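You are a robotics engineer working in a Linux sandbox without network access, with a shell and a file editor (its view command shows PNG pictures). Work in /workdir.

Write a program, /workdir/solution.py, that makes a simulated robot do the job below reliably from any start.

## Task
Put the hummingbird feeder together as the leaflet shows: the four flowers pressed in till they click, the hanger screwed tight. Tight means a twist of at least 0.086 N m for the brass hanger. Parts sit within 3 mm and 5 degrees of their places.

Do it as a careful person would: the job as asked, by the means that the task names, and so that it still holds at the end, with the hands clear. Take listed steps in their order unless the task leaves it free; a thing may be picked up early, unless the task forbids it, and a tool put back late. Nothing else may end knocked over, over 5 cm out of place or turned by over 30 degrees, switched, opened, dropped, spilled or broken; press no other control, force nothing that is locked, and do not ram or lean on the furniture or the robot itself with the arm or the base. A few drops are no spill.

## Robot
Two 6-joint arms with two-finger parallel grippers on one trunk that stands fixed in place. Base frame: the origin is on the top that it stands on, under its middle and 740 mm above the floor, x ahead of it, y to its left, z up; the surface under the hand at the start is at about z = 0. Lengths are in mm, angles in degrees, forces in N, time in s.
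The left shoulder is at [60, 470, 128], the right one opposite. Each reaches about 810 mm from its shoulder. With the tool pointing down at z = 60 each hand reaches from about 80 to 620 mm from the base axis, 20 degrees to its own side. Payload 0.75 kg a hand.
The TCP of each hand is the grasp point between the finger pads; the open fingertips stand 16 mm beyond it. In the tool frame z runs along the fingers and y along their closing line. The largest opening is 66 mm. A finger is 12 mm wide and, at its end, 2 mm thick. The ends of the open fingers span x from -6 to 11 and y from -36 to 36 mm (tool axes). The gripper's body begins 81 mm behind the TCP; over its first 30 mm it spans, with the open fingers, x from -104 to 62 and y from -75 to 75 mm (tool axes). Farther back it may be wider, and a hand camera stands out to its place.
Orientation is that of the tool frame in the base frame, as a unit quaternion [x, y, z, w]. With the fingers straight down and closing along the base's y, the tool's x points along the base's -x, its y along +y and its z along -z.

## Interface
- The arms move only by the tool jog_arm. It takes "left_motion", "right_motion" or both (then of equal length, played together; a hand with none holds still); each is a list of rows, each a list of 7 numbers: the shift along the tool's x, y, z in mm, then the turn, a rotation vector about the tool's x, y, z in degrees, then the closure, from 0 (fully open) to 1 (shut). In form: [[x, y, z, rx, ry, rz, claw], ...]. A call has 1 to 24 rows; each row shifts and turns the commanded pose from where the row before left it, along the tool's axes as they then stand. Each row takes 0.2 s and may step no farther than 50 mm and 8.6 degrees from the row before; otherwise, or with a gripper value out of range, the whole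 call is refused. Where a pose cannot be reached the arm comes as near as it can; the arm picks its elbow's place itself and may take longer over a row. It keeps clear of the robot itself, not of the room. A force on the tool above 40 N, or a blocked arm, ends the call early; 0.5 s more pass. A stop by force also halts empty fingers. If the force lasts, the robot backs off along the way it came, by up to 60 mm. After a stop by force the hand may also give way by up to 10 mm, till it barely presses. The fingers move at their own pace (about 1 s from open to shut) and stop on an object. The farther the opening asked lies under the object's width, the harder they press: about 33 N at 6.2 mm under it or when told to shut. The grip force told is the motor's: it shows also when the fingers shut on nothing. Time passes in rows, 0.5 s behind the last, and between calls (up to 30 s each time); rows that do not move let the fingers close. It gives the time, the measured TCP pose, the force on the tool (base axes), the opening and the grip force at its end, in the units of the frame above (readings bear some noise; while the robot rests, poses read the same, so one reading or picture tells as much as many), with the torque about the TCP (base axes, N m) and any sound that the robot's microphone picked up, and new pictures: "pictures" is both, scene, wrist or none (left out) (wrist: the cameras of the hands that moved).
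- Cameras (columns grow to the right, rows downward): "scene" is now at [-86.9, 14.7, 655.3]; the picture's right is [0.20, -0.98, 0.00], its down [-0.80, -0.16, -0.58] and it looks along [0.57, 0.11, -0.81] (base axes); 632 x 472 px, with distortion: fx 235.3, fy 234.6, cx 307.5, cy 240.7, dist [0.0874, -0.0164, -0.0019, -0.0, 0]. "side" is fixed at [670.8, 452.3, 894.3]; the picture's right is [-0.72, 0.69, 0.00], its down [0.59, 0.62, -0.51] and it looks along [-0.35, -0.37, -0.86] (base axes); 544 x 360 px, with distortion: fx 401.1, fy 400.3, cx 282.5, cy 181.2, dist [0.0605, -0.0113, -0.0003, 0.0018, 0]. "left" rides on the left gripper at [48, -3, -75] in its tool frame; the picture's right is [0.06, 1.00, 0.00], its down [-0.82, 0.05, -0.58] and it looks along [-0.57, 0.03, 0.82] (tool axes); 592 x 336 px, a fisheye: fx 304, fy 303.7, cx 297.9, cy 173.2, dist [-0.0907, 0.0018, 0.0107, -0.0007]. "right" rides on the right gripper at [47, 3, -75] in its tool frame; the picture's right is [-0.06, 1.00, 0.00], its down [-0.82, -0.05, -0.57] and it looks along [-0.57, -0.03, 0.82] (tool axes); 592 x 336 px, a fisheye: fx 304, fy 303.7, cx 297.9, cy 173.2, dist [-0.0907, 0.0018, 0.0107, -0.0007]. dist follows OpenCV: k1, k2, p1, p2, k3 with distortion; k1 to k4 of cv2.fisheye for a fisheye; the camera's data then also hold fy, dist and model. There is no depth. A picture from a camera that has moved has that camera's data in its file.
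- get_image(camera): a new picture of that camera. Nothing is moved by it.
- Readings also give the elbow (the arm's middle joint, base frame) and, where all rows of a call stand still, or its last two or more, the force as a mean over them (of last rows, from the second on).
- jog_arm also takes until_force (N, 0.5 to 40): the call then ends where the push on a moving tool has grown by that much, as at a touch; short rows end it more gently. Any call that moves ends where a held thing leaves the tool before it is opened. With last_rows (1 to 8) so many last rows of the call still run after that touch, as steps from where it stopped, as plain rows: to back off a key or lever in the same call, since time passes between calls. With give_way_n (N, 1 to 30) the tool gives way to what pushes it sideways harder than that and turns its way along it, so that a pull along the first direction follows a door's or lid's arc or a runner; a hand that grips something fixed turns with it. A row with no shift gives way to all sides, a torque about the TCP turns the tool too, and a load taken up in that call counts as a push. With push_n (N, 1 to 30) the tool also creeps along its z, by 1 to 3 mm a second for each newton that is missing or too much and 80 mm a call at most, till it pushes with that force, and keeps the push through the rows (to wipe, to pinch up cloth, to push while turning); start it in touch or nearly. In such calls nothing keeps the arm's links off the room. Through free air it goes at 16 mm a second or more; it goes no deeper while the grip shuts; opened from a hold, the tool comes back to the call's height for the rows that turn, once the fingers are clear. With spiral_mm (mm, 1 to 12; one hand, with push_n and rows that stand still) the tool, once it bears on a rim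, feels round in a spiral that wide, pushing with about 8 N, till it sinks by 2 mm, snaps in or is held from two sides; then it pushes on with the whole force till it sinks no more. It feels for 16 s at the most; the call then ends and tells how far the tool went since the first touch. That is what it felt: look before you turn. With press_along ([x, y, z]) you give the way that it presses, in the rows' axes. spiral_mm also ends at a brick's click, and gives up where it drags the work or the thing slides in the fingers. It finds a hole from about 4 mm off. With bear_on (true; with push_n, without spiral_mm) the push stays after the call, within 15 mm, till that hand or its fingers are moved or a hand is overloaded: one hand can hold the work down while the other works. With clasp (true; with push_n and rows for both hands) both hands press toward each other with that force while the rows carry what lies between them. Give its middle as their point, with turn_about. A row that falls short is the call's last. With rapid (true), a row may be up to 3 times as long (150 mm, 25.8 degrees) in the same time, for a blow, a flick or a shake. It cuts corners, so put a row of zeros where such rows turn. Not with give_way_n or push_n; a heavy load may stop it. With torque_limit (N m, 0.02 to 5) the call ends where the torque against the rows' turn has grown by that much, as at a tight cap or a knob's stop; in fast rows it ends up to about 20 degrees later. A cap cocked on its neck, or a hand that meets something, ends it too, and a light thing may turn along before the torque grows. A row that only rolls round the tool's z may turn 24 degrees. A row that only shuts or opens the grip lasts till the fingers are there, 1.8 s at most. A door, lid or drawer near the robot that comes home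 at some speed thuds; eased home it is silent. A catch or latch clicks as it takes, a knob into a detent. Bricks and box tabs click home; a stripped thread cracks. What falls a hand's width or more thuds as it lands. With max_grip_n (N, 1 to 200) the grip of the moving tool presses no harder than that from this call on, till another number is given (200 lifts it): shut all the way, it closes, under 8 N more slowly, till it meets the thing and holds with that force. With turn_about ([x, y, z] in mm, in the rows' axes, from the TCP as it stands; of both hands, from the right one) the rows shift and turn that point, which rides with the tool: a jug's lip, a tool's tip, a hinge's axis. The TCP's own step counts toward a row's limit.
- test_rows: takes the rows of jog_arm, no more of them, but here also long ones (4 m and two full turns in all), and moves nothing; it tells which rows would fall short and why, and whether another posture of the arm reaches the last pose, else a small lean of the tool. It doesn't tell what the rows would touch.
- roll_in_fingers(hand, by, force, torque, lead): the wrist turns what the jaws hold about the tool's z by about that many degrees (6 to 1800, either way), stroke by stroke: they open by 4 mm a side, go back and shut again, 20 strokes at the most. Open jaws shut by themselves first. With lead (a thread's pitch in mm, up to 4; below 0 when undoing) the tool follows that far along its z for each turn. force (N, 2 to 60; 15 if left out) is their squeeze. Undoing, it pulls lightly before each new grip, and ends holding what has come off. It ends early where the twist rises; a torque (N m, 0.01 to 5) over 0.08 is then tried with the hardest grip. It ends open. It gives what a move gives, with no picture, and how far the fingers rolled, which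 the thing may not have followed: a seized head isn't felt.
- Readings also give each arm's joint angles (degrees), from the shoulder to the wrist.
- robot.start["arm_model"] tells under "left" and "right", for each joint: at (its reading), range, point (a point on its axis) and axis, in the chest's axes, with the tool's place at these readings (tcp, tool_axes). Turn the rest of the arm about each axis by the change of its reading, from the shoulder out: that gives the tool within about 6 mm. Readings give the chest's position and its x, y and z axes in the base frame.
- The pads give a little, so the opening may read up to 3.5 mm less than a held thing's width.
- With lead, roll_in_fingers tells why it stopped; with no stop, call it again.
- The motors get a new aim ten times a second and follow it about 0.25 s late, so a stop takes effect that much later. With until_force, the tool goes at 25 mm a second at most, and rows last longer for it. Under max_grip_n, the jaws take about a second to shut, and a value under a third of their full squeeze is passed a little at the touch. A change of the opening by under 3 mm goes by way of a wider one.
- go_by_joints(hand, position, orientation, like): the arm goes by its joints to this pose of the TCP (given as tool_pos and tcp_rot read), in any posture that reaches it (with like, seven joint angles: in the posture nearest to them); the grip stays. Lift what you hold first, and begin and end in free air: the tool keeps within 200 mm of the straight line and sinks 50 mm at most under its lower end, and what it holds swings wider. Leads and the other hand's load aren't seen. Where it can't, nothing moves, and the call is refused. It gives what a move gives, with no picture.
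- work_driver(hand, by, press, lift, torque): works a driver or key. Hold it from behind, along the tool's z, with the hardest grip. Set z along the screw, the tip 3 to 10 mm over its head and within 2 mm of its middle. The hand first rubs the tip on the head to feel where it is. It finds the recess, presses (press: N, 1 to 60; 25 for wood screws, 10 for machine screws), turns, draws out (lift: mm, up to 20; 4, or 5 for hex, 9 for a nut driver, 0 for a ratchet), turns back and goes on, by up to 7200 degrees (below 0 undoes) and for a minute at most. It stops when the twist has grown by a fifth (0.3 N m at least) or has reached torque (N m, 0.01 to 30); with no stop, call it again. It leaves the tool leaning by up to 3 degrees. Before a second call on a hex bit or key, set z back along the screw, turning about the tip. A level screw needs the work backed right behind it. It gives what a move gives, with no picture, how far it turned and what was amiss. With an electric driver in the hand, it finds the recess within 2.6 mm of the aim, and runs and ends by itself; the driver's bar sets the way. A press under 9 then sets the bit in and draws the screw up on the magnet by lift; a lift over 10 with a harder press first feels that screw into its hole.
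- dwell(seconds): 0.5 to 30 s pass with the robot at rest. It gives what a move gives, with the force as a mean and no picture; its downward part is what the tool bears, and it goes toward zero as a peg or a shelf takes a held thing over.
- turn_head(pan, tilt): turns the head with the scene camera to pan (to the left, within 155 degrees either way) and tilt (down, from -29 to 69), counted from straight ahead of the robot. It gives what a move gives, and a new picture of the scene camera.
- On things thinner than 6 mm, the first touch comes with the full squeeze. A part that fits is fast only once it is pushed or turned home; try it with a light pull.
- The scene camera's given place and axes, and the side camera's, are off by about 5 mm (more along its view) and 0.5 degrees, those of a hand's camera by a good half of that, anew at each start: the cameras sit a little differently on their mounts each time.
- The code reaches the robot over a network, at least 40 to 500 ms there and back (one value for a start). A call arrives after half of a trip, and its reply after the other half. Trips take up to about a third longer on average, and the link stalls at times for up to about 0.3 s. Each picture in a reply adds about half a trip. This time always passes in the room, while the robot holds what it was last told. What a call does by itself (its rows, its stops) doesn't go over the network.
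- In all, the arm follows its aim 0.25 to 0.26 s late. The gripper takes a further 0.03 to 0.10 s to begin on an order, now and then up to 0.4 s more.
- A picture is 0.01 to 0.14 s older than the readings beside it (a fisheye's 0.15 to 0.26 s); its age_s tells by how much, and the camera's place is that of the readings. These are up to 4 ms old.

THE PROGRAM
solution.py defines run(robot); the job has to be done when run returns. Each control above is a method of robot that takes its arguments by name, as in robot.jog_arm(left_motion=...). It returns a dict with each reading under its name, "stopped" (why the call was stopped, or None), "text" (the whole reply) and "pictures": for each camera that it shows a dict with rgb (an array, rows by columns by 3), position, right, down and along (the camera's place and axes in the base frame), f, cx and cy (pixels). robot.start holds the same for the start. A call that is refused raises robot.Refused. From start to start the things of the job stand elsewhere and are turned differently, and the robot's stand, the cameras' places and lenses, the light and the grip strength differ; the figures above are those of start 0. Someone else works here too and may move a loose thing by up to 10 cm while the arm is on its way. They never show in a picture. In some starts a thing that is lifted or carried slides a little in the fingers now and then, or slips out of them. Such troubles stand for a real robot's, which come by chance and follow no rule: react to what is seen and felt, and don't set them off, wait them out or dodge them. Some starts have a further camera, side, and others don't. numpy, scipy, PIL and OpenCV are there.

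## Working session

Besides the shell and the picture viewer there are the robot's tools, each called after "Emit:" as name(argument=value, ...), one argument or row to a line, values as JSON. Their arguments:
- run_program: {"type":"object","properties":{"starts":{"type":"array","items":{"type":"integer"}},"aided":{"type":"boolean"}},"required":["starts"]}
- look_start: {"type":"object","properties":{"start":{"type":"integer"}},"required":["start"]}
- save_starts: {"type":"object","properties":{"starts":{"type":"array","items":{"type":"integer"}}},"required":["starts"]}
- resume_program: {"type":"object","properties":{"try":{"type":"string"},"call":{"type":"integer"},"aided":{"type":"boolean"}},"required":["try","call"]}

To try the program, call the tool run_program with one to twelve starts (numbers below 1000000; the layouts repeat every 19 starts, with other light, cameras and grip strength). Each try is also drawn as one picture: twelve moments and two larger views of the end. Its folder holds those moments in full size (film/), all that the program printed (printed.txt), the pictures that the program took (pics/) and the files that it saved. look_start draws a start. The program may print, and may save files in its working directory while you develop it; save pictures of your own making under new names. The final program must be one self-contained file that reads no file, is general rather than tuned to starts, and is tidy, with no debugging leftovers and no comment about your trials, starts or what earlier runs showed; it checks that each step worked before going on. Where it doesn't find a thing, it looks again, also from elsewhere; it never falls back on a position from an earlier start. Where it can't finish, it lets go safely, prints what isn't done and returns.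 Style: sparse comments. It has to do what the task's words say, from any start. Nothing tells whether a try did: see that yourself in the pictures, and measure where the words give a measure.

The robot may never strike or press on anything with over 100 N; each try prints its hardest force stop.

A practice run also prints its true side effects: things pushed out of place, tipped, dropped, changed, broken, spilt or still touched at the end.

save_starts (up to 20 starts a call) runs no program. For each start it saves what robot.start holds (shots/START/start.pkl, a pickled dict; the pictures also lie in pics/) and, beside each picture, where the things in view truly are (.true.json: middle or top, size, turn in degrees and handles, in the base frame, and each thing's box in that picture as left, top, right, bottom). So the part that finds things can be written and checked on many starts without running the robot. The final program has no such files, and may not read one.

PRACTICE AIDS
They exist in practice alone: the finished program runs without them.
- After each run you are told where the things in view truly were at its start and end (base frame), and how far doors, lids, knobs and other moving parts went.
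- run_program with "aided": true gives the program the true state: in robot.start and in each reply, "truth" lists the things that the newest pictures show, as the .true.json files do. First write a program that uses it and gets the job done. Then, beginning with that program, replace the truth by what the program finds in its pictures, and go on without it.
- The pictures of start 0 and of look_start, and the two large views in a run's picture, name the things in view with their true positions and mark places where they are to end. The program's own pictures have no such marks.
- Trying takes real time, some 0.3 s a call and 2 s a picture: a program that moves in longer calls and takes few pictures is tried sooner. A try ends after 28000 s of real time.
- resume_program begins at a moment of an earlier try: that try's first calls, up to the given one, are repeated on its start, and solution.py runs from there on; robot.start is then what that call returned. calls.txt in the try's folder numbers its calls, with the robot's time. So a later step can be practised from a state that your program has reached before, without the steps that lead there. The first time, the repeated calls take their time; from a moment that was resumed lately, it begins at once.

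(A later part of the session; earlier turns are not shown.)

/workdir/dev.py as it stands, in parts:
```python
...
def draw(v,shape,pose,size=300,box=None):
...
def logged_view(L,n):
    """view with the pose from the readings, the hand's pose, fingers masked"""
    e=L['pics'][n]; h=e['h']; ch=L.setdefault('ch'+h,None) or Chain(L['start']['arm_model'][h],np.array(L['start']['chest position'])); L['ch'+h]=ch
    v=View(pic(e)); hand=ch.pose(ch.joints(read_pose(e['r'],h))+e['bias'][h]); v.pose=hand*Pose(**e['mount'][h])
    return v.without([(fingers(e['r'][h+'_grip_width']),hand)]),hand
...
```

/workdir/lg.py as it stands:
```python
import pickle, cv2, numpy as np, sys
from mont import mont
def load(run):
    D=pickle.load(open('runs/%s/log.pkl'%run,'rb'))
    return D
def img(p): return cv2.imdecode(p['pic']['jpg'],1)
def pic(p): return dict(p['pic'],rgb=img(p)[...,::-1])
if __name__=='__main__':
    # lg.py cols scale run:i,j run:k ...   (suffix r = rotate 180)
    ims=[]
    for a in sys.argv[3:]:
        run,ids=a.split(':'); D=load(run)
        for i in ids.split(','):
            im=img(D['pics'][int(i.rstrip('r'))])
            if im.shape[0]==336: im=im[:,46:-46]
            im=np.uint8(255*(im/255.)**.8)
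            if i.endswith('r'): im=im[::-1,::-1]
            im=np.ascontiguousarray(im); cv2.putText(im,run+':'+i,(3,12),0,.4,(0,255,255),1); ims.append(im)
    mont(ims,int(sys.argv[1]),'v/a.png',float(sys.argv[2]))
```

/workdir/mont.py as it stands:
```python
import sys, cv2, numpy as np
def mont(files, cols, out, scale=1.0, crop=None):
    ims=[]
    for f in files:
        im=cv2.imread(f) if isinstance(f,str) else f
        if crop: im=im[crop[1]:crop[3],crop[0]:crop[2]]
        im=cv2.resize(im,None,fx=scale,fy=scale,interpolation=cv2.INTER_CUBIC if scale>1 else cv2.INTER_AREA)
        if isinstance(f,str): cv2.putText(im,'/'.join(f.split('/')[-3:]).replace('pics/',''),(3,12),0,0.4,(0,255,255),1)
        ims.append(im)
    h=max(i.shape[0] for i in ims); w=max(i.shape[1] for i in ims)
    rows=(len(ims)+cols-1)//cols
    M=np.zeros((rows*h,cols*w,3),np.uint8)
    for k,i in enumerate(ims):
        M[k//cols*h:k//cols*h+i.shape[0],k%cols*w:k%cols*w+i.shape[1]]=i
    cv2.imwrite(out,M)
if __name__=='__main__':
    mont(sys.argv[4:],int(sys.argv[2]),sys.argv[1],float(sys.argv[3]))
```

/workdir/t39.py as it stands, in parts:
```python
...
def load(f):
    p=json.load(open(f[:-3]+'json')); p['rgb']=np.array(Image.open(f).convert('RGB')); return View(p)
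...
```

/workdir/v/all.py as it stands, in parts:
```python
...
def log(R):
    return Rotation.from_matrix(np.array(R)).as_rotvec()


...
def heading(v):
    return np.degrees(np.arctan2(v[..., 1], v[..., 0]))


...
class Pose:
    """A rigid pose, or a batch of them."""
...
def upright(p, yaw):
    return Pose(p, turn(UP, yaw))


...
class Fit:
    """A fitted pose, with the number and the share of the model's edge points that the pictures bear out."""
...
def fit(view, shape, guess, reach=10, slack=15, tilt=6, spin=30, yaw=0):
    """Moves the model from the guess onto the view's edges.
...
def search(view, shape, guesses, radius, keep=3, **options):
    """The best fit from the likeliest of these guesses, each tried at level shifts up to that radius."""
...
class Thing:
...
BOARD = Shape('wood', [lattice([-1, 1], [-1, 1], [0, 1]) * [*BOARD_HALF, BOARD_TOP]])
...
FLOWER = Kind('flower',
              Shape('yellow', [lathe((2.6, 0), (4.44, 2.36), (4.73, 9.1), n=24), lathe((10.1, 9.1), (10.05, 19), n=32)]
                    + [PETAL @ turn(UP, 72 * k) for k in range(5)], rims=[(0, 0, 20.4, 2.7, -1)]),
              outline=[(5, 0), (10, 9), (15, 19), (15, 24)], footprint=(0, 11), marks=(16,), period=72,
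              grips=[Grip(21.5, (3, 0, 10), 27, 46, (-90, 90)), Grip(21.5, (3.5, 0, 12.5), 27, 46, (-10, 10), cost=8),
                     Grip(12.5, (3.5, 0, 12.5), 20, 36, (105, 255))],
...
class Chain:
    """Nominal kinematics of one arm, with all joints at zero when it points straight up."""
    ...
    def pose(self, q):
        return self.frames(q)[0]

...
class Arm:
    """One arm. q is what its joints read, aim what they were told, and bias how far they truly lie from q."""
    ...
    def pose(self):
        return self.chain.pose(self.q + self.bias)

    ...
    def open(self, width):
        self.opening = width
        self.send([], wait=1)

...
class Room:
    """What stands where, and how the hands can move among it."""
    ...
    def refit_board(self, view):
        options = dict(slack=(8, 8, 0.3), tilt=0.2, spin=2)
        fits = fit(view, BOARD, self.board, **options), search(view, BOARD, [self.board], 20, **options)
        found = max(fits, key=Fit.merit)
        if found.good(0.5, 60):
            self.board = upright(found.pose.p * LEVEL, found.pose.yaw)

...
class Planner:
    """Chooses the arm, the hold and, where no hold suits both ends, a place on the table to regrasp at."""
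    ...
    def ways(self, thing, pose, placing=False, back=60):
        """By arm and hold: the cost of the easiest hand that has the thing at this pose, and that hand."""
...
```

Emit:
run_program(
  starts=[3026,3027,3028,3029,3030,3031,3032,3033,3034,3035,3036,3037],
  aided=true,
)

```text
start 3026: the program ran to its end; ended at 630 s after 446 calls; force stops 0; side effects: none; picture: runs/020_start3026/film.png
truly, at the start (base frame, mm): feeder basin middle [372.0, 87.0, 39.0], turned 139.0 degrees; feeder cover middle [456.0, 388.0, 14.0], turned -61.0 degrees; ant guard cup middle [256.0, 344.0, 11.0], turned 160.0 degrees; brass hanger middle [382.0, -141.0, 58.0], turned 88.0 degrees; feeder flower middle [460.0, -355.0, 12.0], turned -163.0 degrees; feeder flower middle [238.0, -177.0, 12.0], turned 126.0 degrees; feeder flower middle [503.0, -161.0, 12.0], turned 90.0 degrees; feeder flower middle [499.0, -267.0, 12.0], turned -137.0 degrees; drying board middle [352.0, -197.0, 14.0], turned -95.0 degrees; feeder leaflet middle [692.0, 229.0, 133.0], turned -94.0 degrees
truly, at the end (base frame, mm): feeder basin middle [217.0, -10.0, 39.0], turned 109.0 degrees; feeder cover middle [217.0, -10.0, 34.0], turned -132.0 degrees; ant guard cup middle [217.0, -10.0, 59.0], turned 110.0 degrees; brass hanger middle [217.0, -10.0, 111.0], turned 37.0 degrees; feeder flower middle [182.0, 22.0, 35.0], turned -75.0 degrees; feeder flower middle [250.0, 26.0, 35.0], turned 34.0 degrees; feeder flower middle [185.0, -46.0, 35.0], turned 138.0 degrees; feeder flower middle [253.0, -42.0, 35.0], turned -72.0 degrees; drying board middle [352.0, -197.0, 14.0], turned -95.0 degrees
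The cover is in, seen 0.9 mm from its place.
The flower is in, seen 1.0 mm from its place.
The flower is in, seen 1.0 mm from its place.
The flower is in, seen 1.0 mm from its place.
The flower is in, seen 0.8 mm from its place.
The ant guard cup is in, seen 0.3 mm from its place.
The hanger is in, seen 0.6 mm from its place.
The feeder is put together.

start 3027: the program ran to its end; ended at 583 s after 397 calls; force stops 0; side effects: none; picture: runs/020_start3027/film.png
truly, at the start (base frame, mm): feeder basin middle [402.0, -95.0, 39.0], turned 88.0 degrees; feeder cover middle [380.0, 143.0, 14.0], turned 132.0 degrees; ant guard cup middle [154.0, 179.0, 11.0], turned 168.0 degrees; brass hanger middle [209.0, -300.0, 42.0], turned 160.0 degrees; feeder flower middle [211.0, -140.0, 12.0], turned 142.0 degrees; feeder flower middle [481.0, -364.0, 12.0], turned -77.0 degrees; feeder flower middle [262.0, -198.0, 12.0], turned -69.0 degrees; feeder flower middle [428.0, -288.0, 12.0], turned -46.0 degrees; drying board middle [320.0, -330.0, 14.0], turned -90.0 degrees; feeder leaflet middle [618.0, -67.0, 133.0], turned -92.0 degrees
truly, at the end (base frame, mm): feeder basin middle [220.0, 1.0, 39.0], turned 94.0 degrees; feeder cover middle [221.0, 2.0, 34.0], turned 96.0 degrees; ant guard cup middle [221.0, 1.0, 59.0], turned -170.0 degrees; brass hanger middle [220.0, 1.0, 111.0], turned -147.0 degrees; feeder flower middle [226.0, -46.0, 35.0], turned 124.0 degrees; feeder flower middle [173.0, -3.0, 35.0], turned 8.0 degrees; feeder flower middle [268.0, 6.0, 35.0], turned -124.0 degrees; feeder flower middle [216.0, 49.0, 35.0], turned 55.0 degrees; drying board middle [320.0, -330.0, 14.0], turned -90.0 degrees
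The cover is in, seen 1.0 mm from its place.
The flower is in, seen 0.9 mm from its place.
The flower is in, seen 1.5 mm from its place.
The flower is in, seen 0.7 mm from its place.
The flower is in, seen 0.7 mm from its place.
The ant guard cup is in, seen 0.9 mm from its place.
The hanger is in, seen 0.4 mm from its place.
The feeder is put together.

start 3028: the program ran to its end; ended at 607 s after 413 calls; force stops 0; side effects: none; picture: runs/020_start3028/film.png
truly, at the start (base frame, mm): feeder basin middle [218.0, 49.0, 39.0], turned -102.0 degrees; feeder cover middle [316.0, 280.0, 14.0], turned -101.0 degrees; ant guard cup middle [143.0, 259.0, 11.0], turned 160.0 degrees; brass hanger middle [237.0, -204.0, 58.0], turned 92.0 degrees; feeder flower middle [547.0, -119.0, 12.0], turned 24.0 degrees; feeder flower middle [409.0, -61.0, 12.0], turned 84.0 degrees; feeder flower middle [240.0, -125.0, 12.0], turned 91.0 degrees; feeder flower middle [384.0, 0.0, 12.0], turned 168.0 degrees; drying board middle [283.0, -272.0, 14.0], turned -90.0 degrees; feeder leaflet middle [584.0, 268.0, 133.0], turned -86.0 degrees
truly, at the end (base frame, mm): feeder basin middle [235.0, -3.0, 39.0], turned -118.0 degrees; feeder cover middle [236.0, -3.0, 34.0], turned -149.0 degrees; ant guard cup middle [235.0, -3.0, 59.0], turned 129.0 degrees; brass hanger middle [235.0, -3.0, 111.0], turned 33.0 degrees; feeder flower middle [260.0, -45.0, 35.0], turned 47.0 degrees; feeder flower middle [277.0, 21.0, 35.0], turned -16.0 degrees; feeder flower middle [194.0, -28.0, 35.0], turned 109.0 degrees; feeder flower middle [211.0, 38.0, 35.0], turned 128.0 degrees; drying board middle [283.0, -272.0, 14.0], turned -90.0 degrees; feeder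 leaflet middle [584.0, 268.0, 133.0], turned -86.0 degrees
The cover is in, seen 0.9 mm from its place.
The flower is in, seen 1.2 mm from its place.
The flower is in, seen 0.8 mm from its place.
Setback: the flower is not where it was
The flower is in, seen 0.9 mm from its place.
The flower is in, seen 1.4 mm from its place.
The ant guard cup is in, seen 0.8 mm from its place.
The hanger is in, seen 0.5 mm from its place.
The feeder is put together.

start 3029: the program ran to its end; ended at 690 s after 419 calls; force stops 0; side effects: none; picture: runs/020_start3029/film.png
truly, at the start (base frame, mm): feeder basin middle [444.0, 166.0, 39.0], turned -71.0 degrees; feeder cover middle [345.0, 431.0, 14.0], turned -59.0 degrees; ant guard cup middle [204.0, 234.0, 11.0], turned -2.0 degrees; brass hanger middle [411.0, -219.0, 58.0], turned 21.0 degrees; feeder flower middle [389.0, 11.0, 12.0], turned 12.0 degrees; feeder flower middle [128.0, -64.0, 12.0], turned -155.0 degrees; feeder flower middle [373.0, -383.0, 12.0], turned -146.0 degrees; feeder flower middle [530.0, -27.0, 12.0], turned 88.0 degrees; drying board middle [370.0, -180.0, 14.0], turned -90.0 degrees; feeder leaflet middle [704.0, 168.0, 133.0], turned -85.0 degrees
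truly, at the end (base frame, mm): feeder basin middle [232.0, -14.0, 39.0], turned -120.0 degrees; feeder cover middle [233.0, -14.0, 34.0], turned -122.0 degrees; ant guard cup middle [233.0, -14.0, 59.0], turned -16.0 degrees; brass hanger middle [232.0, -14.0, 111.0], turned 32.0 degrees; feeder flower middle [258.0, 26.0, 35.0], turned -12.0 degrees; feeder flower middle [208.0, -55.0, 35.0], turned -125.0 degrees; feeder flower middle [192.0, 11.0, 35.0], turned -153.0 degrees; feeder flower middle [274.0, -40.0, 35.0], turned 167.0 degrees; drying board middle [370.0, -180.0, 14.0], turned -90.0 degrees
The cover is in, seen 0.2 mm from its place.
The flower is in, seen 0.7 mm from its place.
The flower is in, seen 0.4 mm from its place.
The flower is in, seen 0.5 mm from its place.
The flower is in, seen 0.8 mm from its place.
The ant guard cup is in, seen 1.1 mm from its place.
The hanger is in, seen 0.3 mm from its place.
The feeder is put together.

start 3030: the program ran to its end; ended at 693 s after 389 calls; force stops 0; side effects: none; picture: runs/020_start3030/film.png
truly, at the start (base frame, mm): feeder basin middle [391.0, 4.0, 39.0], turned 167.0 degrees; feeder cover middle [192.0, 300.0, 14.0], turned 137.0 degrees; ant guard cup middle [224.0, 36.0, 11.0], turned 179.0 degrees; brass hanger middle [490.0, -255.0, 42.0], turned -160.0 degrees; feeder flower middle [362.0, -145.0, 12.0], turned 90.0 degrees; feeder flower middle [214.0, -115.0, 12.0], turned -31.0 degrees; feeder flower middle [150.0, -229.0, 12.0], turned -36.0 degrees; feeder flower middle [480.0, -183.0, 12.0], turned 129.0 degrees; drying board middle [370.0, -280.0, 14.0], turned -90.0 degrees; feeder leaflet middle [702.0, 88.0, 133.0], turned -88.0 degrees
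truly, at the end (base frame, mm): feeder basin middle [352.0, -29.0, 39.0], turned 151.0 degrees; feeder cover middle [352.0, -29.0, 34.0], turned 120.0 degrees; ant guard cup middle [352.0, -28.0, 59.0], turned 105.0 degrees; brass hanger middle [352.0, -29.0, 111.0], turned -164.0 degrees; feeder flower middle [376.0, -70.0, 35.0], turned 78.0 degrees; feeder flower middle [311.0, -53.0, 35.0], turned -34.0 degrees; feeder flower middle [328.0, 13.0, 35.0], turned -8.0 degrees; feeder flower middle [394.0, -5.0, 35.0], turned -148.0 degrees; drying board middle [370.0, -280.0, 14.0], turned -90.0 degrees
The cover is in, seen 0.3 mm from its place.
The flower is in, seen 1.0 mm from its place.
The flower is in, seen 0.6 mm from its place.
The flower is in, seen 0.7 mm from its place.
The flower is in, seen 0.6 mm from its place.
The ant guard cup is in, seen 0.6 mm from its place.
The hanger is in, seen 0.7 mm from its place.
The feeder is put together.

start 3031: the program ran to its end; ended at 729 s after 445 calls; force stops 0; side effects: none; picture: runs/020_start3031/film.png
truly, at the start (base frame, mm): feeder basin middle [364.0, 141.0, 39.0], turned 79.0 degrees; feeder cover middle [356.0, 435.0, 14.0], turned 165.0 degrees; ant guard cup middle [107.0, 106.0, 11.0], turned -176.0 degrees; brass hanger middle [265.0, -272.0, 42.0], turned 140.0 degrees; feeder flower middle [466.0, -219.0, 12.0], turned -164.0 degrees; feeder flower middle [279.0, -37.0, 12.0], turned -86.0 degrees; feeder flower middle [491.0, -27.0, 12.0], turned 52.0 degrees; feeder flower middle [291.0, -66.0, 11.0], turned 11.0 degrees; drying board middle [370.0, -180.0, 14.0], turned -90.0 degrees; feeder leaflet middle [679.0, 297.0, 133.0], turned -88.0 degrees
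truly, at the end (base frame, mm): feeder basin middle [210.0, 8.0, 39.0], turned 106.0 degrees; feeder cover middle [209.0, 9.0, 34.0], turned 165.0 degrees; ant guard cup middle [209.0, 9.0, 59.0], turned 165.0 degrees; brass hanger middle [210.0, 8.0, 111.0], turned 158.0 degrees; feeder flower middle [255.0, -4.0, 35.0], turned -46.0 degrees; feeder flower middle [163.0, 21.0, 35.0], turned -65.0 degrees; feeder flower middle [196.0, -38.0, 35.0], turned 139.0 degrees; feeder flower middle [221.0, 55.0, 35.0], turned 118.0 degrees; drying board middle [370.0, -180.0, 14.0], turned -90.0 degrees; feeder leaflet middle [679.0, 297.0, 133.0], turned -88.0 degrees
The cover is in, seen 1.0 mm from its place.
The flower is in, seen 0.8 mm from its place.
The flower is in, seen 0.5 mm from its place.
The flower is in, seen 0.7 mm from its place.
Setback: no flower is within reach
The flower is in, seen 1.5 mm from its place.
The ant guard cup is in, seen 0.9 mm from its place.
The hanger is in, seen 0.6 mm from its place.
The feeder is put together.

start 3032: the program ran to its end; ended at 607 s after 411 calls; force stops 0; side effects: none; picture: runs/020_start3032/film.png
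truly, at the start (base frame, mm): feeder basin middle [433.0, 145.0, 39.0], turned 83.0 degrees; feeder cover middle [389.0, 398.0, 14.0], turned -159.0 degrees; ant guard cup middle [156.0, 196.0, 11.0], turned 71.0 degrees; brass hanger middle [485.0, -234.0, 58.0], turned -126.0 degrees; feeder flower middle [266.0, -10.0, 12.0], turned -16.0 degrees; feeder flower middle [353.0, -30.0, 12.0], turned -146.0 degrees; feeder flower middle [265.0, -308.0, 12.0], turned 59.0 degrees; feeder flower middle [174.0, -168.0, 12.0], turned -87.0 degrees; drying board middle [431.0, -216.0, 14.0], turned -99.0 degrees; feeder leaflet middle [705.0, 127.0, 133.0], turned -92.0 degrees
truly, at the end (base frame, mm): feeder basin middle [237.0, -3.0, 39.0], turned 35.0 degrees; feeder cover middle [238.0, -3.0, 34.0], turned 126.0 degrees; ant guard cup middle [238.0, -3.0, 59.0], turned 45.0 degrees; brass hanger middle [237.0, -3.0, 111.0], turned -146.0 degrees; feeder flower middle [266.0, -42.0, 35.0], turned -19.0 degrees; feeder flower middle [210.0, 36.0, 35.0], turned -57.0 degrees; feeder flower middle [277.0, 25.0, 35.0], turned 81.0 degrees; feeder flower middle [199.0, -31.0, 35.0], turned -79.0 degrees; drying board middle [431.0, -216.0, 14.0], turned -99.0 degrees
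The cover is in, seen 0.8 mm from its place.
The flower is in, seen 0.9 mm from its place.
The flower is in, seen 1.0 mm from its place.
The flower is in, seen 0.6 mm from its place.
The flower is in, seen 0.9 mm from its place.
The ant guard cup is in, seen 0.6 mm from its place.
The hanger is in, seen 0.3 mm from its place.
The feeder is put together.

start 3033: the program ran to its end; ended at 634 s after 415 calls; force stops 0; side effects: none; picture: runs/020_start3033/film.png
truly, at the start (base frame, mm): feeder basin middle [188.0, 85.0, 39.0], turned -94.0 degrees; feeder cover middle [296.0, 356.0, 14.0], turned 4.0 degrees; ant guard cup middle [158.0, 284.0, 11.0], turned -44.0 degrees; brass hanger middle [189.0, -114.0, 58.0], turned -100.0 degrees; feeder flower middle [305.0, -188.0, 12.0], turned 166.0 degrees; feeder flower middle [423.0, -194.0, 12.0], turned -106.0 degrees; feeder flower middle [356.0, 9.0, 12.0], turned 140.0 degrees; feeder flower middle [137.0, -300.0, 12.0], turned -11.0 degrees; drying board middle [188.0, -184.0, 14.0], turned -92.0 degrees; feeder leaflet middle [532.0, 138.0, 133.0], turned -88.0 degrees
truly, at the end (base frame, mm): feeder basin middle [230.0, 31.0, 39.0], turned -121.0 degrees; feeder cover middle [230.0, 31.0, 34.0], turned -61.0 degrees; ant guard cup middle [230.0, 30.0, 59.0], turned -90.0 degrees; brass hanger middle [230.0, 31.0, 111.0], turned -149.0 degrees; feeder flower middle [272.0, 55.0, 35.0], turned 173.0 degrees; feeder flower middle [254.0, -11.0, 35.0], turned -157.0 degrees; feeder flower middle [207.0, 73.0, 35.0], turned 134.0 degrees; feeder flower middle [188.0, 8.0, 35.0], turned -25.0 degrees; drying board middle [188.0, -184.0, 14.0], turned -92.0 degrees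; feeder leaflet middle [532.0, 138.0, 133.0], turned -88.0 degrees
The cover is in, seen 0.6 mm from its place.
The flower is in, seen 0.7 mm from its place.
Setback: the flower is not where it was
The flower is in, seen 1.5 mm from its place.
The flower is in, seen 0.9 mm from its place.
The flower is in, seen 1.7 mm from its place.
The ant guard cup is in, seen 1.2 mm from its place.
The hanger is in, seen 0.2 mm from its place.
The feeder is put together.

start 3034: the program ran to its end; ended at 685 s after 433 calls; force stops 0; side effects: none; picture: runs/020_start3034/film.png
truly, at the start (base frame, mm): feeder basin middle [313.0, 139.0, 39.0], turned 23.0 degrees; feeder cover middle [491.0, 415.0, 14.0], turned -10.0 degrees; ant guard cup middle [211.0, 311.0, 11.0], turned 120.0 degrees; brass hanger middle [408.0, -320.0, 42.0], turned 164.0 degrees; feeder flower middle [251.0, -240.0, 12.0], turned -22.0 degrees; feeder flower middle [516.0, -50.0, 12.0], turned -75.0 degrees; feeder flower middle [301.0, -316.0, 11.0], turned 151.0 degrees; feeder flower middle [537.0, 72.0, 12.0], turned -102.0 degrees; drying board middle [370.0, -180.0, 14.0], turned -90.0 degrees; feeder leaflet middle [712.0, 185.0, 133.0], turned -90.0 degrees
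truly, at the end (base frame, mm): feeder basin middle [206.0, 4.0, 39.0], turned -63.0 degrees; feeder cover middle [206.0, 4.0, 34.0], turned -154.0 degrees; ant guard cup middle [207.0, 3.0, 59.0], turned 56.0 degrees; brass hanger middle [206.0, 4.0, 111.0], turned 165.0 degrees; feeder flower middle [163.0, -17.0, 35.0], turned -44.0 degrees; feeder flower middle [250.0, 25.0, 35.0], turned -99.0 degrees; feeder flower middle [227.0, -39.0, 35.0], turned -30.0 degrees; feeder flower middle [185.0, 47.0, 35.0], turned 140.0 degrees; drying board middle [370.0, -180.0, 14.0], turned -90.0 degrees
The cover is in, seen 0.9 mm from its place.
The flower is in, seen 0.6 mm from its place.
The flower is in, seen 1.1 mm from its place.
The flower is in, seen 1.3 mm from its place.
Setback: the flower is not where it was
The flower is in, seen 0.6 mm from its place.
The ant guard cup is in, seen 1.3 mm from its place.
The hanger is in, seen 0.4 mm from its place.
The feeder is put together.

start 3035: the program ran to its end; ended at 566 s after 395 calls; force stops 0; side effects: none; picture: runs/020_start3035/film.png
truly, at the start (base frame, mm): feeder basin middle [391.0, 139.0, 39.0], turned -47.0 degrees; feeder cover middle [333.0, 458.0, 14.0], turned 11.0 degrees; ant guard cup middle [107.0, 206.0, 11.0], turned 146.0 degrees; brass hanger middle [277.0, -41.0, 42.0], turned 111.0 degrees; feeder flower middle [522.0, -113.0, 12.0], turned 160.0 degrees; feeder flower middle [480.0, -291.0, 12.0], turned -19.0 degrees; feeder flower middle [552.0, -35.0, 12.0], turned -150.0 degrees; feeder flower middle [536.0, -268.0, 12.0], turned 14.0 degrees; drying board middle [370.0, -180.0, 14.0], turned -90.0 degrees
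truly, at the end (base frame, mm): feeder basin middle [208.0, 87.0, 39.0], turned -104.0 degrees; feeder cover middle [209.0, 87.0, 34.0], turned -104.0 degrees; ant guard cup middle [209.0, 87.0, 59.0], turned 153.0 degrees; brass hanger middle [208.0, 87.0, 111.0], turned 48.0 degrees; feeder flower middle [162.0, 99.0, 35.0], turned 134.0 degrees; feeder flower middle [255.0, 76.0, 35.0], turned -23.0 degrees; feeder flower middle [198.0, 41.0, 35.0], turned -170.0 degrees; feeder flower middle [220.0, 134.0, 35.0], turned 48.0 degrees; drying board middle [370.0, -180.0, 14.0], turned -90.0 degrees
The cover is in, seen 0.7 mm from its place.
The flower is in, seen 0.7 mm from its place.
The flower is in, seen 0.4 mm from its place.
The flower is in, seen 0.4 mm from its place.
The flower is in, seen 0.6 mm from its place.
The ant guard cup is in, seen 1.1 mm from its place.
The hanger is in, seen 0.2 mm from its place.
The feeder is put together.

start 3036: the program ran to its end; ended at 523 s after 287 calls; force stops 0; side effects: none; picture: runs/020_start3036/film.png
truly, at the start (base frame, mm): feeder basin middle [422.0, 172.0, 39.0], turned 172.0 degrees; feeder cover middle [256.0, 422.0, 14.0], turned 160.0 degrees; ant guard cup middle [160.0, 174.0, 11.0], turned -150.0 degrees; brass hanger middle [235.0, -156.0, 42.0], turned -8.0 degrees; feeder flower middle [555.0, -47.0, 11.0], turned 31.0 degrees; feeder flower middle [305.0, -54.0, 12.0], turned 5.0 degrees; feeder flower middle [442.0, -315.0, 12.0], turned 79.0 degrees; feeder flower middle [211.0, -212.0, 12.0], turned 140.0 degrees; drying board middle [466.0, -121.0, 14.0], turned -85.0 degrees; feeder leaflet middle [672.0, 231.0, 133.0], turned -91.0 degrees
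truly, at the end (base frame, mm): feeder basin middle [227.0, 1.0, 39.0], turned 134.0 degrees; feeder cover middle [227.0, 2.0, 34.0], turned 103.0 degrees; ant guard cup middle [160.0, 174.0, 11.0], turned -150.0 degrees; brass hanger middle [235.0, -156.0, 42.0], turned -8.0 degrees; feeder flower middle [555.0, -47.0, 11.0], turned 31.0 degrees; feeder flower middle [238.0, -45.0, 35.0], turned -58.0 degrees; feeder flower middle [217.0, 49.0, 35.0], turned 169.0 degrees; feeder flower middle [274.0, 12.0, 35.0], turned 119.0 degrees; drying board middle [466.0, -121.0, 14.0], turned -85.0 degrees
The cover is in, seen 1.1 mm from its place.
The flower is in, seen 1.0 mm from its place.
The flower is in, seen 0.5 mm from its place.
The flower is in, seen 0.3 mm from its place.
Setback: no flower is within reach
Setback: no flower is within reach
Setback: no flower is within reach
Setback: no flower is within reach
Setback: no flower is within reach
Setback: no flower is within reach
Setback: no flower is within reach
Setback: no flower is within reach
Setback: no flower is within reach
Setback: no flower is within reach
Setback: no flower is within reach
Setback: no flower is within reach
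Not done: flower, ant guard cup, hanger

start 3037: the program ran to its end; ended at 649 s after 467 calls; force stops 0; side effects: none; picture: runs/020_start3037/film.png
truly, at the start (base frame, mm): feeder basin middle [270.0, 27.0, 39.0], turned -166.0 degrees; feeder cover middle [366.0, 266.0, 14.0], turned 25.0 degrees; ant guard cup middle [195.0, 350.0, 11.0], turned -38.0 degrees; brass hanger middle [204.0, -259.0, 7.0], turned 124.0 degrees; feeder flower middle [521.0, -314.0, 12.0], turned -24.0 degrees; feeder flower middle [114.0, -92.0, 12.0], turned -85.0 degrees; feeder flower middle [504.0, -111.0, 12.0], turned -17.0 degrees; feeder flower middle [383.0, -393.0, 12.0], turned -28.0 degrees; drying board middle [320.0, -230.0, 14.0], turned -90.0 degrees; feeder leaflet middle [666.0, 159.0, 133.0], turned -91.0 degrees
truly, at the end (base frame, mm): feeder basin middle [239.0, -14.0, 39.0], turned 161.0 degrees; feeder cover middle [240.0, -15.0, 34.0], turned -109.0 degrees; ant guard cup middle [240.0, -15.0, 59.0], turned -56.0 degrees; brass hanger middle [239.0, -14.0, 111.0], turned -152.0 degrees; feeder flower middle [194.0, 1.0, 35.0], turned -12.0 degrees; feeder flower middle [224.0, -60.0, 35.0], turned -85.0 degrees; feeder flower middle [256.0, 30.0, 35.0], turned 16.0 degrees; feeder flower middle [285.0, -31.0, 35.0], turned -24.0 degrees; drying board middle [320.0, -230.0, 14.0], turned -90.0 degrees
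Setback: the cover has left the fingers
Setback: the left arm stopped: stopped in row 1 (left hand): the held thing left the tool; the commanded pose is now the measured one
The cover is in, seen 0.4 mm from its place.
The flower is in, seen 1.9 mm from its place.
The flower is in, seen 0.8 mm from its place.
The flower is in, seen 0.7 mm from its place.
The flower is in, seen 0.6 mm from its place.
The ant guard cup is in, seen 0.5 mm from its place.
The hanger is in, seen 0.4 mm from its place.
The feeder is put together.
```

```bash
cd /workdir; grep -n -m2 -B16 "SETBACK no flower\|within reach" runs/020_start3036/notes.txt | cut -c1-200; grep -n -E "register -> flower|find_board" runs/020_start3036/notes.txt | cut -c1-200; echo; grep -n -E "register -> flower|find_board|SETBACK" runs/020_start3031/notes.txt | cut -c1-200
```

```text
389-[235 379s p94]   let_go right
390-[236 381s p94]    press -> right 2 <210.2 52.0 55.0 y-75 t178.3> F [1.3 2.9 1.7] 3
391-[237 382s p94]    open -> right 46 46.10
392-[238 384s p94]    line -> right <211.0 51.7 100.1 y-75 t178.0> err [ 0.3 -0.8 -0.1 -0.1 -0.1 -0. ] F [-0.3 -1.5 -4.1]
393-[238 384s p94]   accept right flower<211.4 48.6 23.0 y151 t0.2>
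394-[240 384s p96]     locate -> p95 cover fit<221.6 3.1 19.7 y14 t1.7> 0.99/400
395-[240 384s p96]     locate -> p95 flower fit<211.4 48.3 25.7 y151 t0.7> 1.00/80
396-[240 384s p96]     locate -> p96 cover fit<220.6 3.6 20.7 y12 t0.1> 0.94/238
397-[240 384s p96]     locate -> p96 flower fit<211.2 49.1 23.2 y154 t1.1> 0.67/33
398-[240 384s p96]    measure -> flower<211.1 49.4 23.2 y151 t2.2> cover<221.6 2.6 19.6 y13 t0.0> rel <0.0 48.0 3.6 y138 t2.2> (true [217.  49.  35.] 169.00 0 (23.00 47.00) err [-6.8  0.4  0.5]) (true
399-[240 384s p96] advance flower
400-[240 384s p96]  survey flower
401-[241 389s p96]   travel -> left <300.0 469.8 227.9 y180 t180.0> err [ 1.9  0.   0.9 -0.3 -0.2  0.2] [  1.2 -22.5 112.4  -3.   88.3  -1.5]
402-[242 394s p96]   travel -> right <300.0 -470.2 227.9 y180 t180.0> err [ 4.4  1.  -0.4 -0.1  0.4  0. ] [ -0.3 -21.3 111.7   0.6  89.4   0.2]
403-[243 396s p97]  basin_spot -> [220.   0.   0.] 0.00 0.00
404-[243 396s p97]  forget flower<544.4 -33.7 6.5 y24 t74.4>
405:[243 396s p97]  SETBACK no flower is within reach
406-[243 396s p97] recover left
407-[243 396s p97] recover right
408-[243 396s p97] advance flower
409-[243 396s p97]  survey flower
410-[244 397s p98]   inspect [585. -54.  12.] (flower hanger)
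411-[245 402s p98]    travel -> right <514.4 -110.0 131.3 y-142 t165.0> err [-4.3 -0.4  2.9 -0.1  0.1  0.5] [38.  36.3 55.3  0.7 73.  -0.3]
412-[246 402s p99]    recognise -> [549. -48.  16.] (p99 flower fit<543.4 -34.4 6.4 y20 t74.1> 1.00/46)
413-[246 402s p99]    register -> flower<543.4 -34.4 6.4 y20 t74.1> (true [555. -47.  11.] 31.00 74 (-11.00 33.00) err [-3.3  3.9 -1.8])
414-[246 402s p99]  basin_spot -> [220.   0.   0.] 0.00 0.00
415-[246 402s p99]  forget flower<543.4 -34.4 6.4 y20 t74.1>
416:[246 402s p99]  SETBACK no flower is within reach
8:[7 11s p2]    find_board -> board <487.4 -123.3 0.0 y96 t0.0>
49:[30 52s p13]    register -> flower<208.5 -209.8 0.6 y51 t0.4> (true [ 211. -212.   12.] 140.00 0 (0.00 24.00) err [-2.   2.8  0.9])
52:[30 52s p13]    register -> flower<304.5 -50.2 -0.2 y60 t1.0> (true [305. -54.  12.] 5.00 0 (0.00 24.00) err [-0.2  4.6  0.1])
56:[32 58s p14]    register -> flower<544.4 -33.7 6.5 y24 t74.4> (true [555. -47.  11.] 31.00 74 (-11.00 33.00) err [-2.3  4.6 -1.7])
60:[34 62s p15]    register -> flower<440.5 -312.3 1.0 y61 t0.3> (true [ 442. -315.   12.] 79.00 0 (0.00 24.00) err [-1.2  3.3  1.3])
413:[246 402s p99]    register -> flower<543.4 -34.4 6.4 y20 t74.1> (true [555. -47.  11.] 31.00 74 (-11.00 33.00) err [-3.3  3.9 -1.8])
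425:[250 413s p101]    register -> flower<544.6 -33.1 6.5 y22 t74.3> (true [555. -47.  11.] 31.00 74 (-11.00 33.00) err [-2.1  5.2 -1.7])
437:[254 424s p103]    register -> flower<543.0 -34.0 7.1 y22 t73.5> (true [555. -47.  11.] 31.00 74 (-11.00 33.00) err [-3.9  4.3 -0.9])
449:[258 436s p105]    register -> flower<543.4 -35.7 6.8 y17 t71.7> (true [555. -47.  11.] 31.00 74 (-11.00 33.00) err [-3.5  2.5 -0.9])
461:[262 448s p107]    register -> flower<543.6 -34.2 6.1 y23 t74.1> (true [555. -47.  11.] 31.00 74 (-11.00 33.00) err [-3.2  4.1 -2. ])
473:[266 459s p109]    register -> flower<544.8 -33.7 6.7 y24 t74.7> (true [555. -47.  11.] 31.00 74 (-11.00 33.00) err [-2.   4.5 -1.6])
485:[270 470s p111]    register -> flower<542.9 -33.7 6.9 y22 t73.7> (true [555. -47.  11.] 31.00 74 (-11.00 33.00) err [-4.   4.5 -1.2])
497:[274 482s p113]    register -> flower<543.6 -35.8 7.0 y-2 t70.6> (true [555. -47.  11.] 31.00 74 (-11.00 33.00) err [-3.7  2.3 -0.5])
509:[278 495s p115]    register -> flower<542.9 -35.0 6.2 y22 t74.4> (true [555. -47.  11.] 31.00 74 (-11.00 33.00) err [-3.8  3.3 -2. ])
521:[282 506s p117]    register -> flower<544.7 -34.0 7.0 y20 t74.5> (true [555. -47.  11.] 31.00 74 (-11.00 33.00) err [-2.1  4.2 -1.2])
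533:[286 517s p119]    register -> flower<542.9 -33.9 6.8 y21 t73.6> (true [555. -47.  11.] 31.00 74 (-11.00 33.00) err [-4.   4.3 -1.3])

8:[7 10s p2]    find_board -> board <349.5 -177.0 0.0 y90 t0.0>
51:[32 52s p14]    register -> flower<489.4 -29.1 -0.7 y34 t0.2> (true [491. -27.  12.] 52.00 0 (0.00 24.00) err [-1.  -1.6 -0.4])
55:[34 55s p15]    register -> flower<463.9 -221.8 -1.6 y34 t1.1> (true [ 466. -219.   12.] -164.00 0 (0.00 24.00) err [-1.4 -2.2 -1.3])
59:[36 59s p16]    register -> flower<278.4 -38.6 0.4 y40 t0.4> (true [279. -37.  12.] -86.00 0 (0.00 24.00) err [ 0.  -1.1  0.8])
61:[36 59s p16]    register -> flower<293.9 -78.3 6.6 y158 t71.0> (true [291. -66.  11.] 11.00 75 (-9.00 31.00) err [-0.7 -1.  -1. ])
326:[191 307s p77]  SETBACK no flower is within reach
334:[194 312s p79]    register -> flower<294.0 -78.4 6.0 y-169 t69.8> (true [291. -66.  11.] 11.00 75 (-9.00 31.00) err [-1.  -1.5 -0.9])
367:[215 356s p86]    register -> flower<476.7 -13.0 6.5 y173 t74.3> (true [470.   0.  11.] 25.00 75 (-9.00 31.00) err [ 0.8 -2.5 -1.8])
```

View /workdir/runs/020_start3036/film.png

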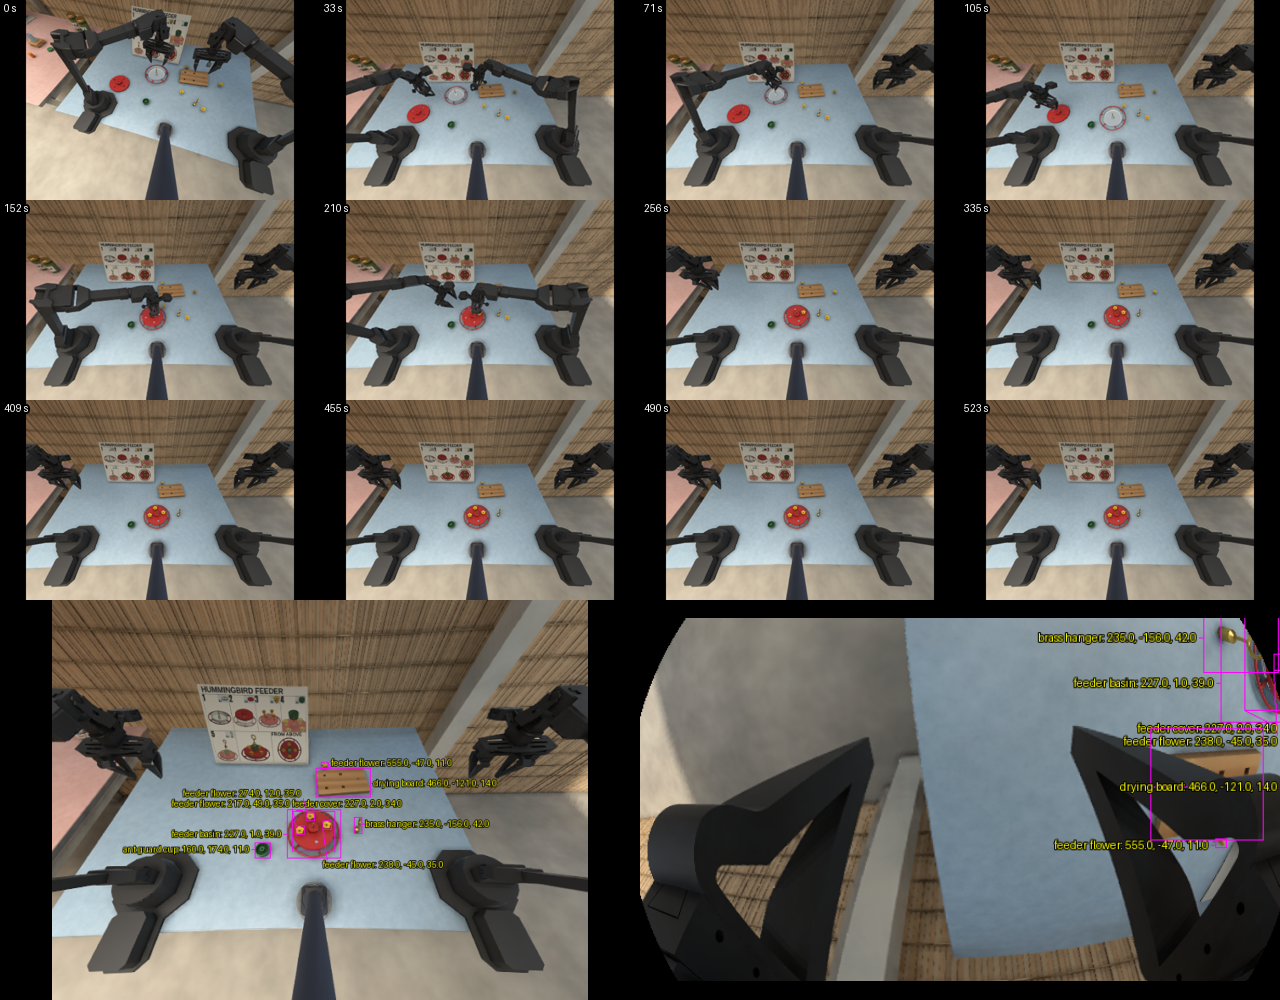

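```bash
cd /workdir && cat > t49.py <<'EOF'
from dev import *
d='runs/020_start3036'; L=pickle.load(open(d+'/log.pkl','rb'))
arms=[]
for side in ('left','right'):
    a=Arm.__new__(Arm); a.side=side; a.chain=Chain(L['start']['arm_model'][side],np.array(L['start']['chest position'])); arms.append(a)
room=Room(arms); room.board=upright([487.4,-123.3,0],96); ims=[]
for n in (14,99,101,103,105,107):
    v,hand=logged_view(L,n); o=dict(slack=(8,8,.3),tilt=.2,spin=2)
    fs=fit(v,BOARD,room.board,**o),search(v,BOARD,[room.board],20,**o),search(v,BOARD,[room.board],40,**o),fit(v,BOARD,upright([464,-117,0],95),**o)
    print(n,[(f.pose.p[:2].round(1).tolist(),round(f.pose.yaw),round(f.share,2),f.count) for f in fs]); room.refit_board(v)
    ims.append(draw(v,BOARD,max(fs,key=Fit.merit).pose,500))
cv2.imwrite('v/s.png',np.vstack([np.hstack(ims[:3]),np.hstack(ims[3:])]))
P=Planner(room); f=Thing(FLOWER,Pose(**[x for x in L['pics'][99]['fits'] if x[0]=='flower'][0][1])); room.loose=[f]; print(f.pose.p,heading(f.pose.axis))
for b in (room.board,upright([464,-117,0],95),None):
    room.board=b
    for dar in (0,15):
        P.daring=dar; c,h=P.ways(f,f.pose); print(b and b.p,dar,[(k,FLOWER.holds[i][0].height,FLOWER.holds[i][1],round(c[k,i])) for k,i in zip(*np.nonzero(np.isfinite(c)))])
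EOF
python t49.py
```

```text
14 [([490.4, -114.7], 95, 0.32, 44), ([487.7, -115.0], 95, 0.34, 46), ([462.2, -117.2], 95, 1.0, 108), ([462.2, -117.2], 95, 1.0, 108)]
99 [([489.9, -115.2], 95, 0.29, 41), ([486.2, -115.5], 95, 0.31, 43), ([461.0, -117.7], 95, 1.0, 108), ([461.0, -117.6], 95, 1.0, 108)]
101 [([493.9, -114.6], 95, 0.26, 41), ([476.7, -116.0], 95, 0.31, 45), ([461.3, -117.7], 95, 1.0, 139), ([461.3, -117.6], 95, 1.0, 139)]
103 [([494.3, -114.1], 95, 0.19, 24), ([481.2, -115.4], 95, 0.18, 22), ([461.3, -117.8], 95, 0.99, 108), ([461.3, -117.8], 95, 1.0, 108)]
105 [([486.6, -115.7], 95, 0.35, 53), ([481.4, -116.2], 95, 0.36, 54), ([460.4, -117.9], 95, 1.0, 135), ([460.4, -117.9], 95, 1.0, 135)]
107 [([489.7, -115.2], 95, 0.31, 44), ([481.1, -115.8], 95, 0.33, 46), ([461.0, -117.5], 95, 1.0, 109), ([461.0, -117.5], 95, 1.0, 109)]
[543.41 -34.39   6.42] -48.39567455116367
[ 487.4 -123.3    0. ] 0 []
[ 487.4 -123.3    0. ] 15 []
[ 464. -117.    0.] 0 []
[ 464. -117.    0.] 15 [(np.int64(0), 12.5, 110, 28), (np.int64(0), 12.5, 115, 31), (np.int64(0), 12.5, 120, 38)]
None 0 [(np.int64(0), 12.5, 110, 9), (np.int64(0), 12.5, 115, 10), (np.int64(0), 12.5, 120, 14)]
None 15 [(np.int64(0), 12.5, 110, 23), (np.int64(0), 12.5, 115, 16), (np.int64(0), 12.5, 120, 24)]
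```

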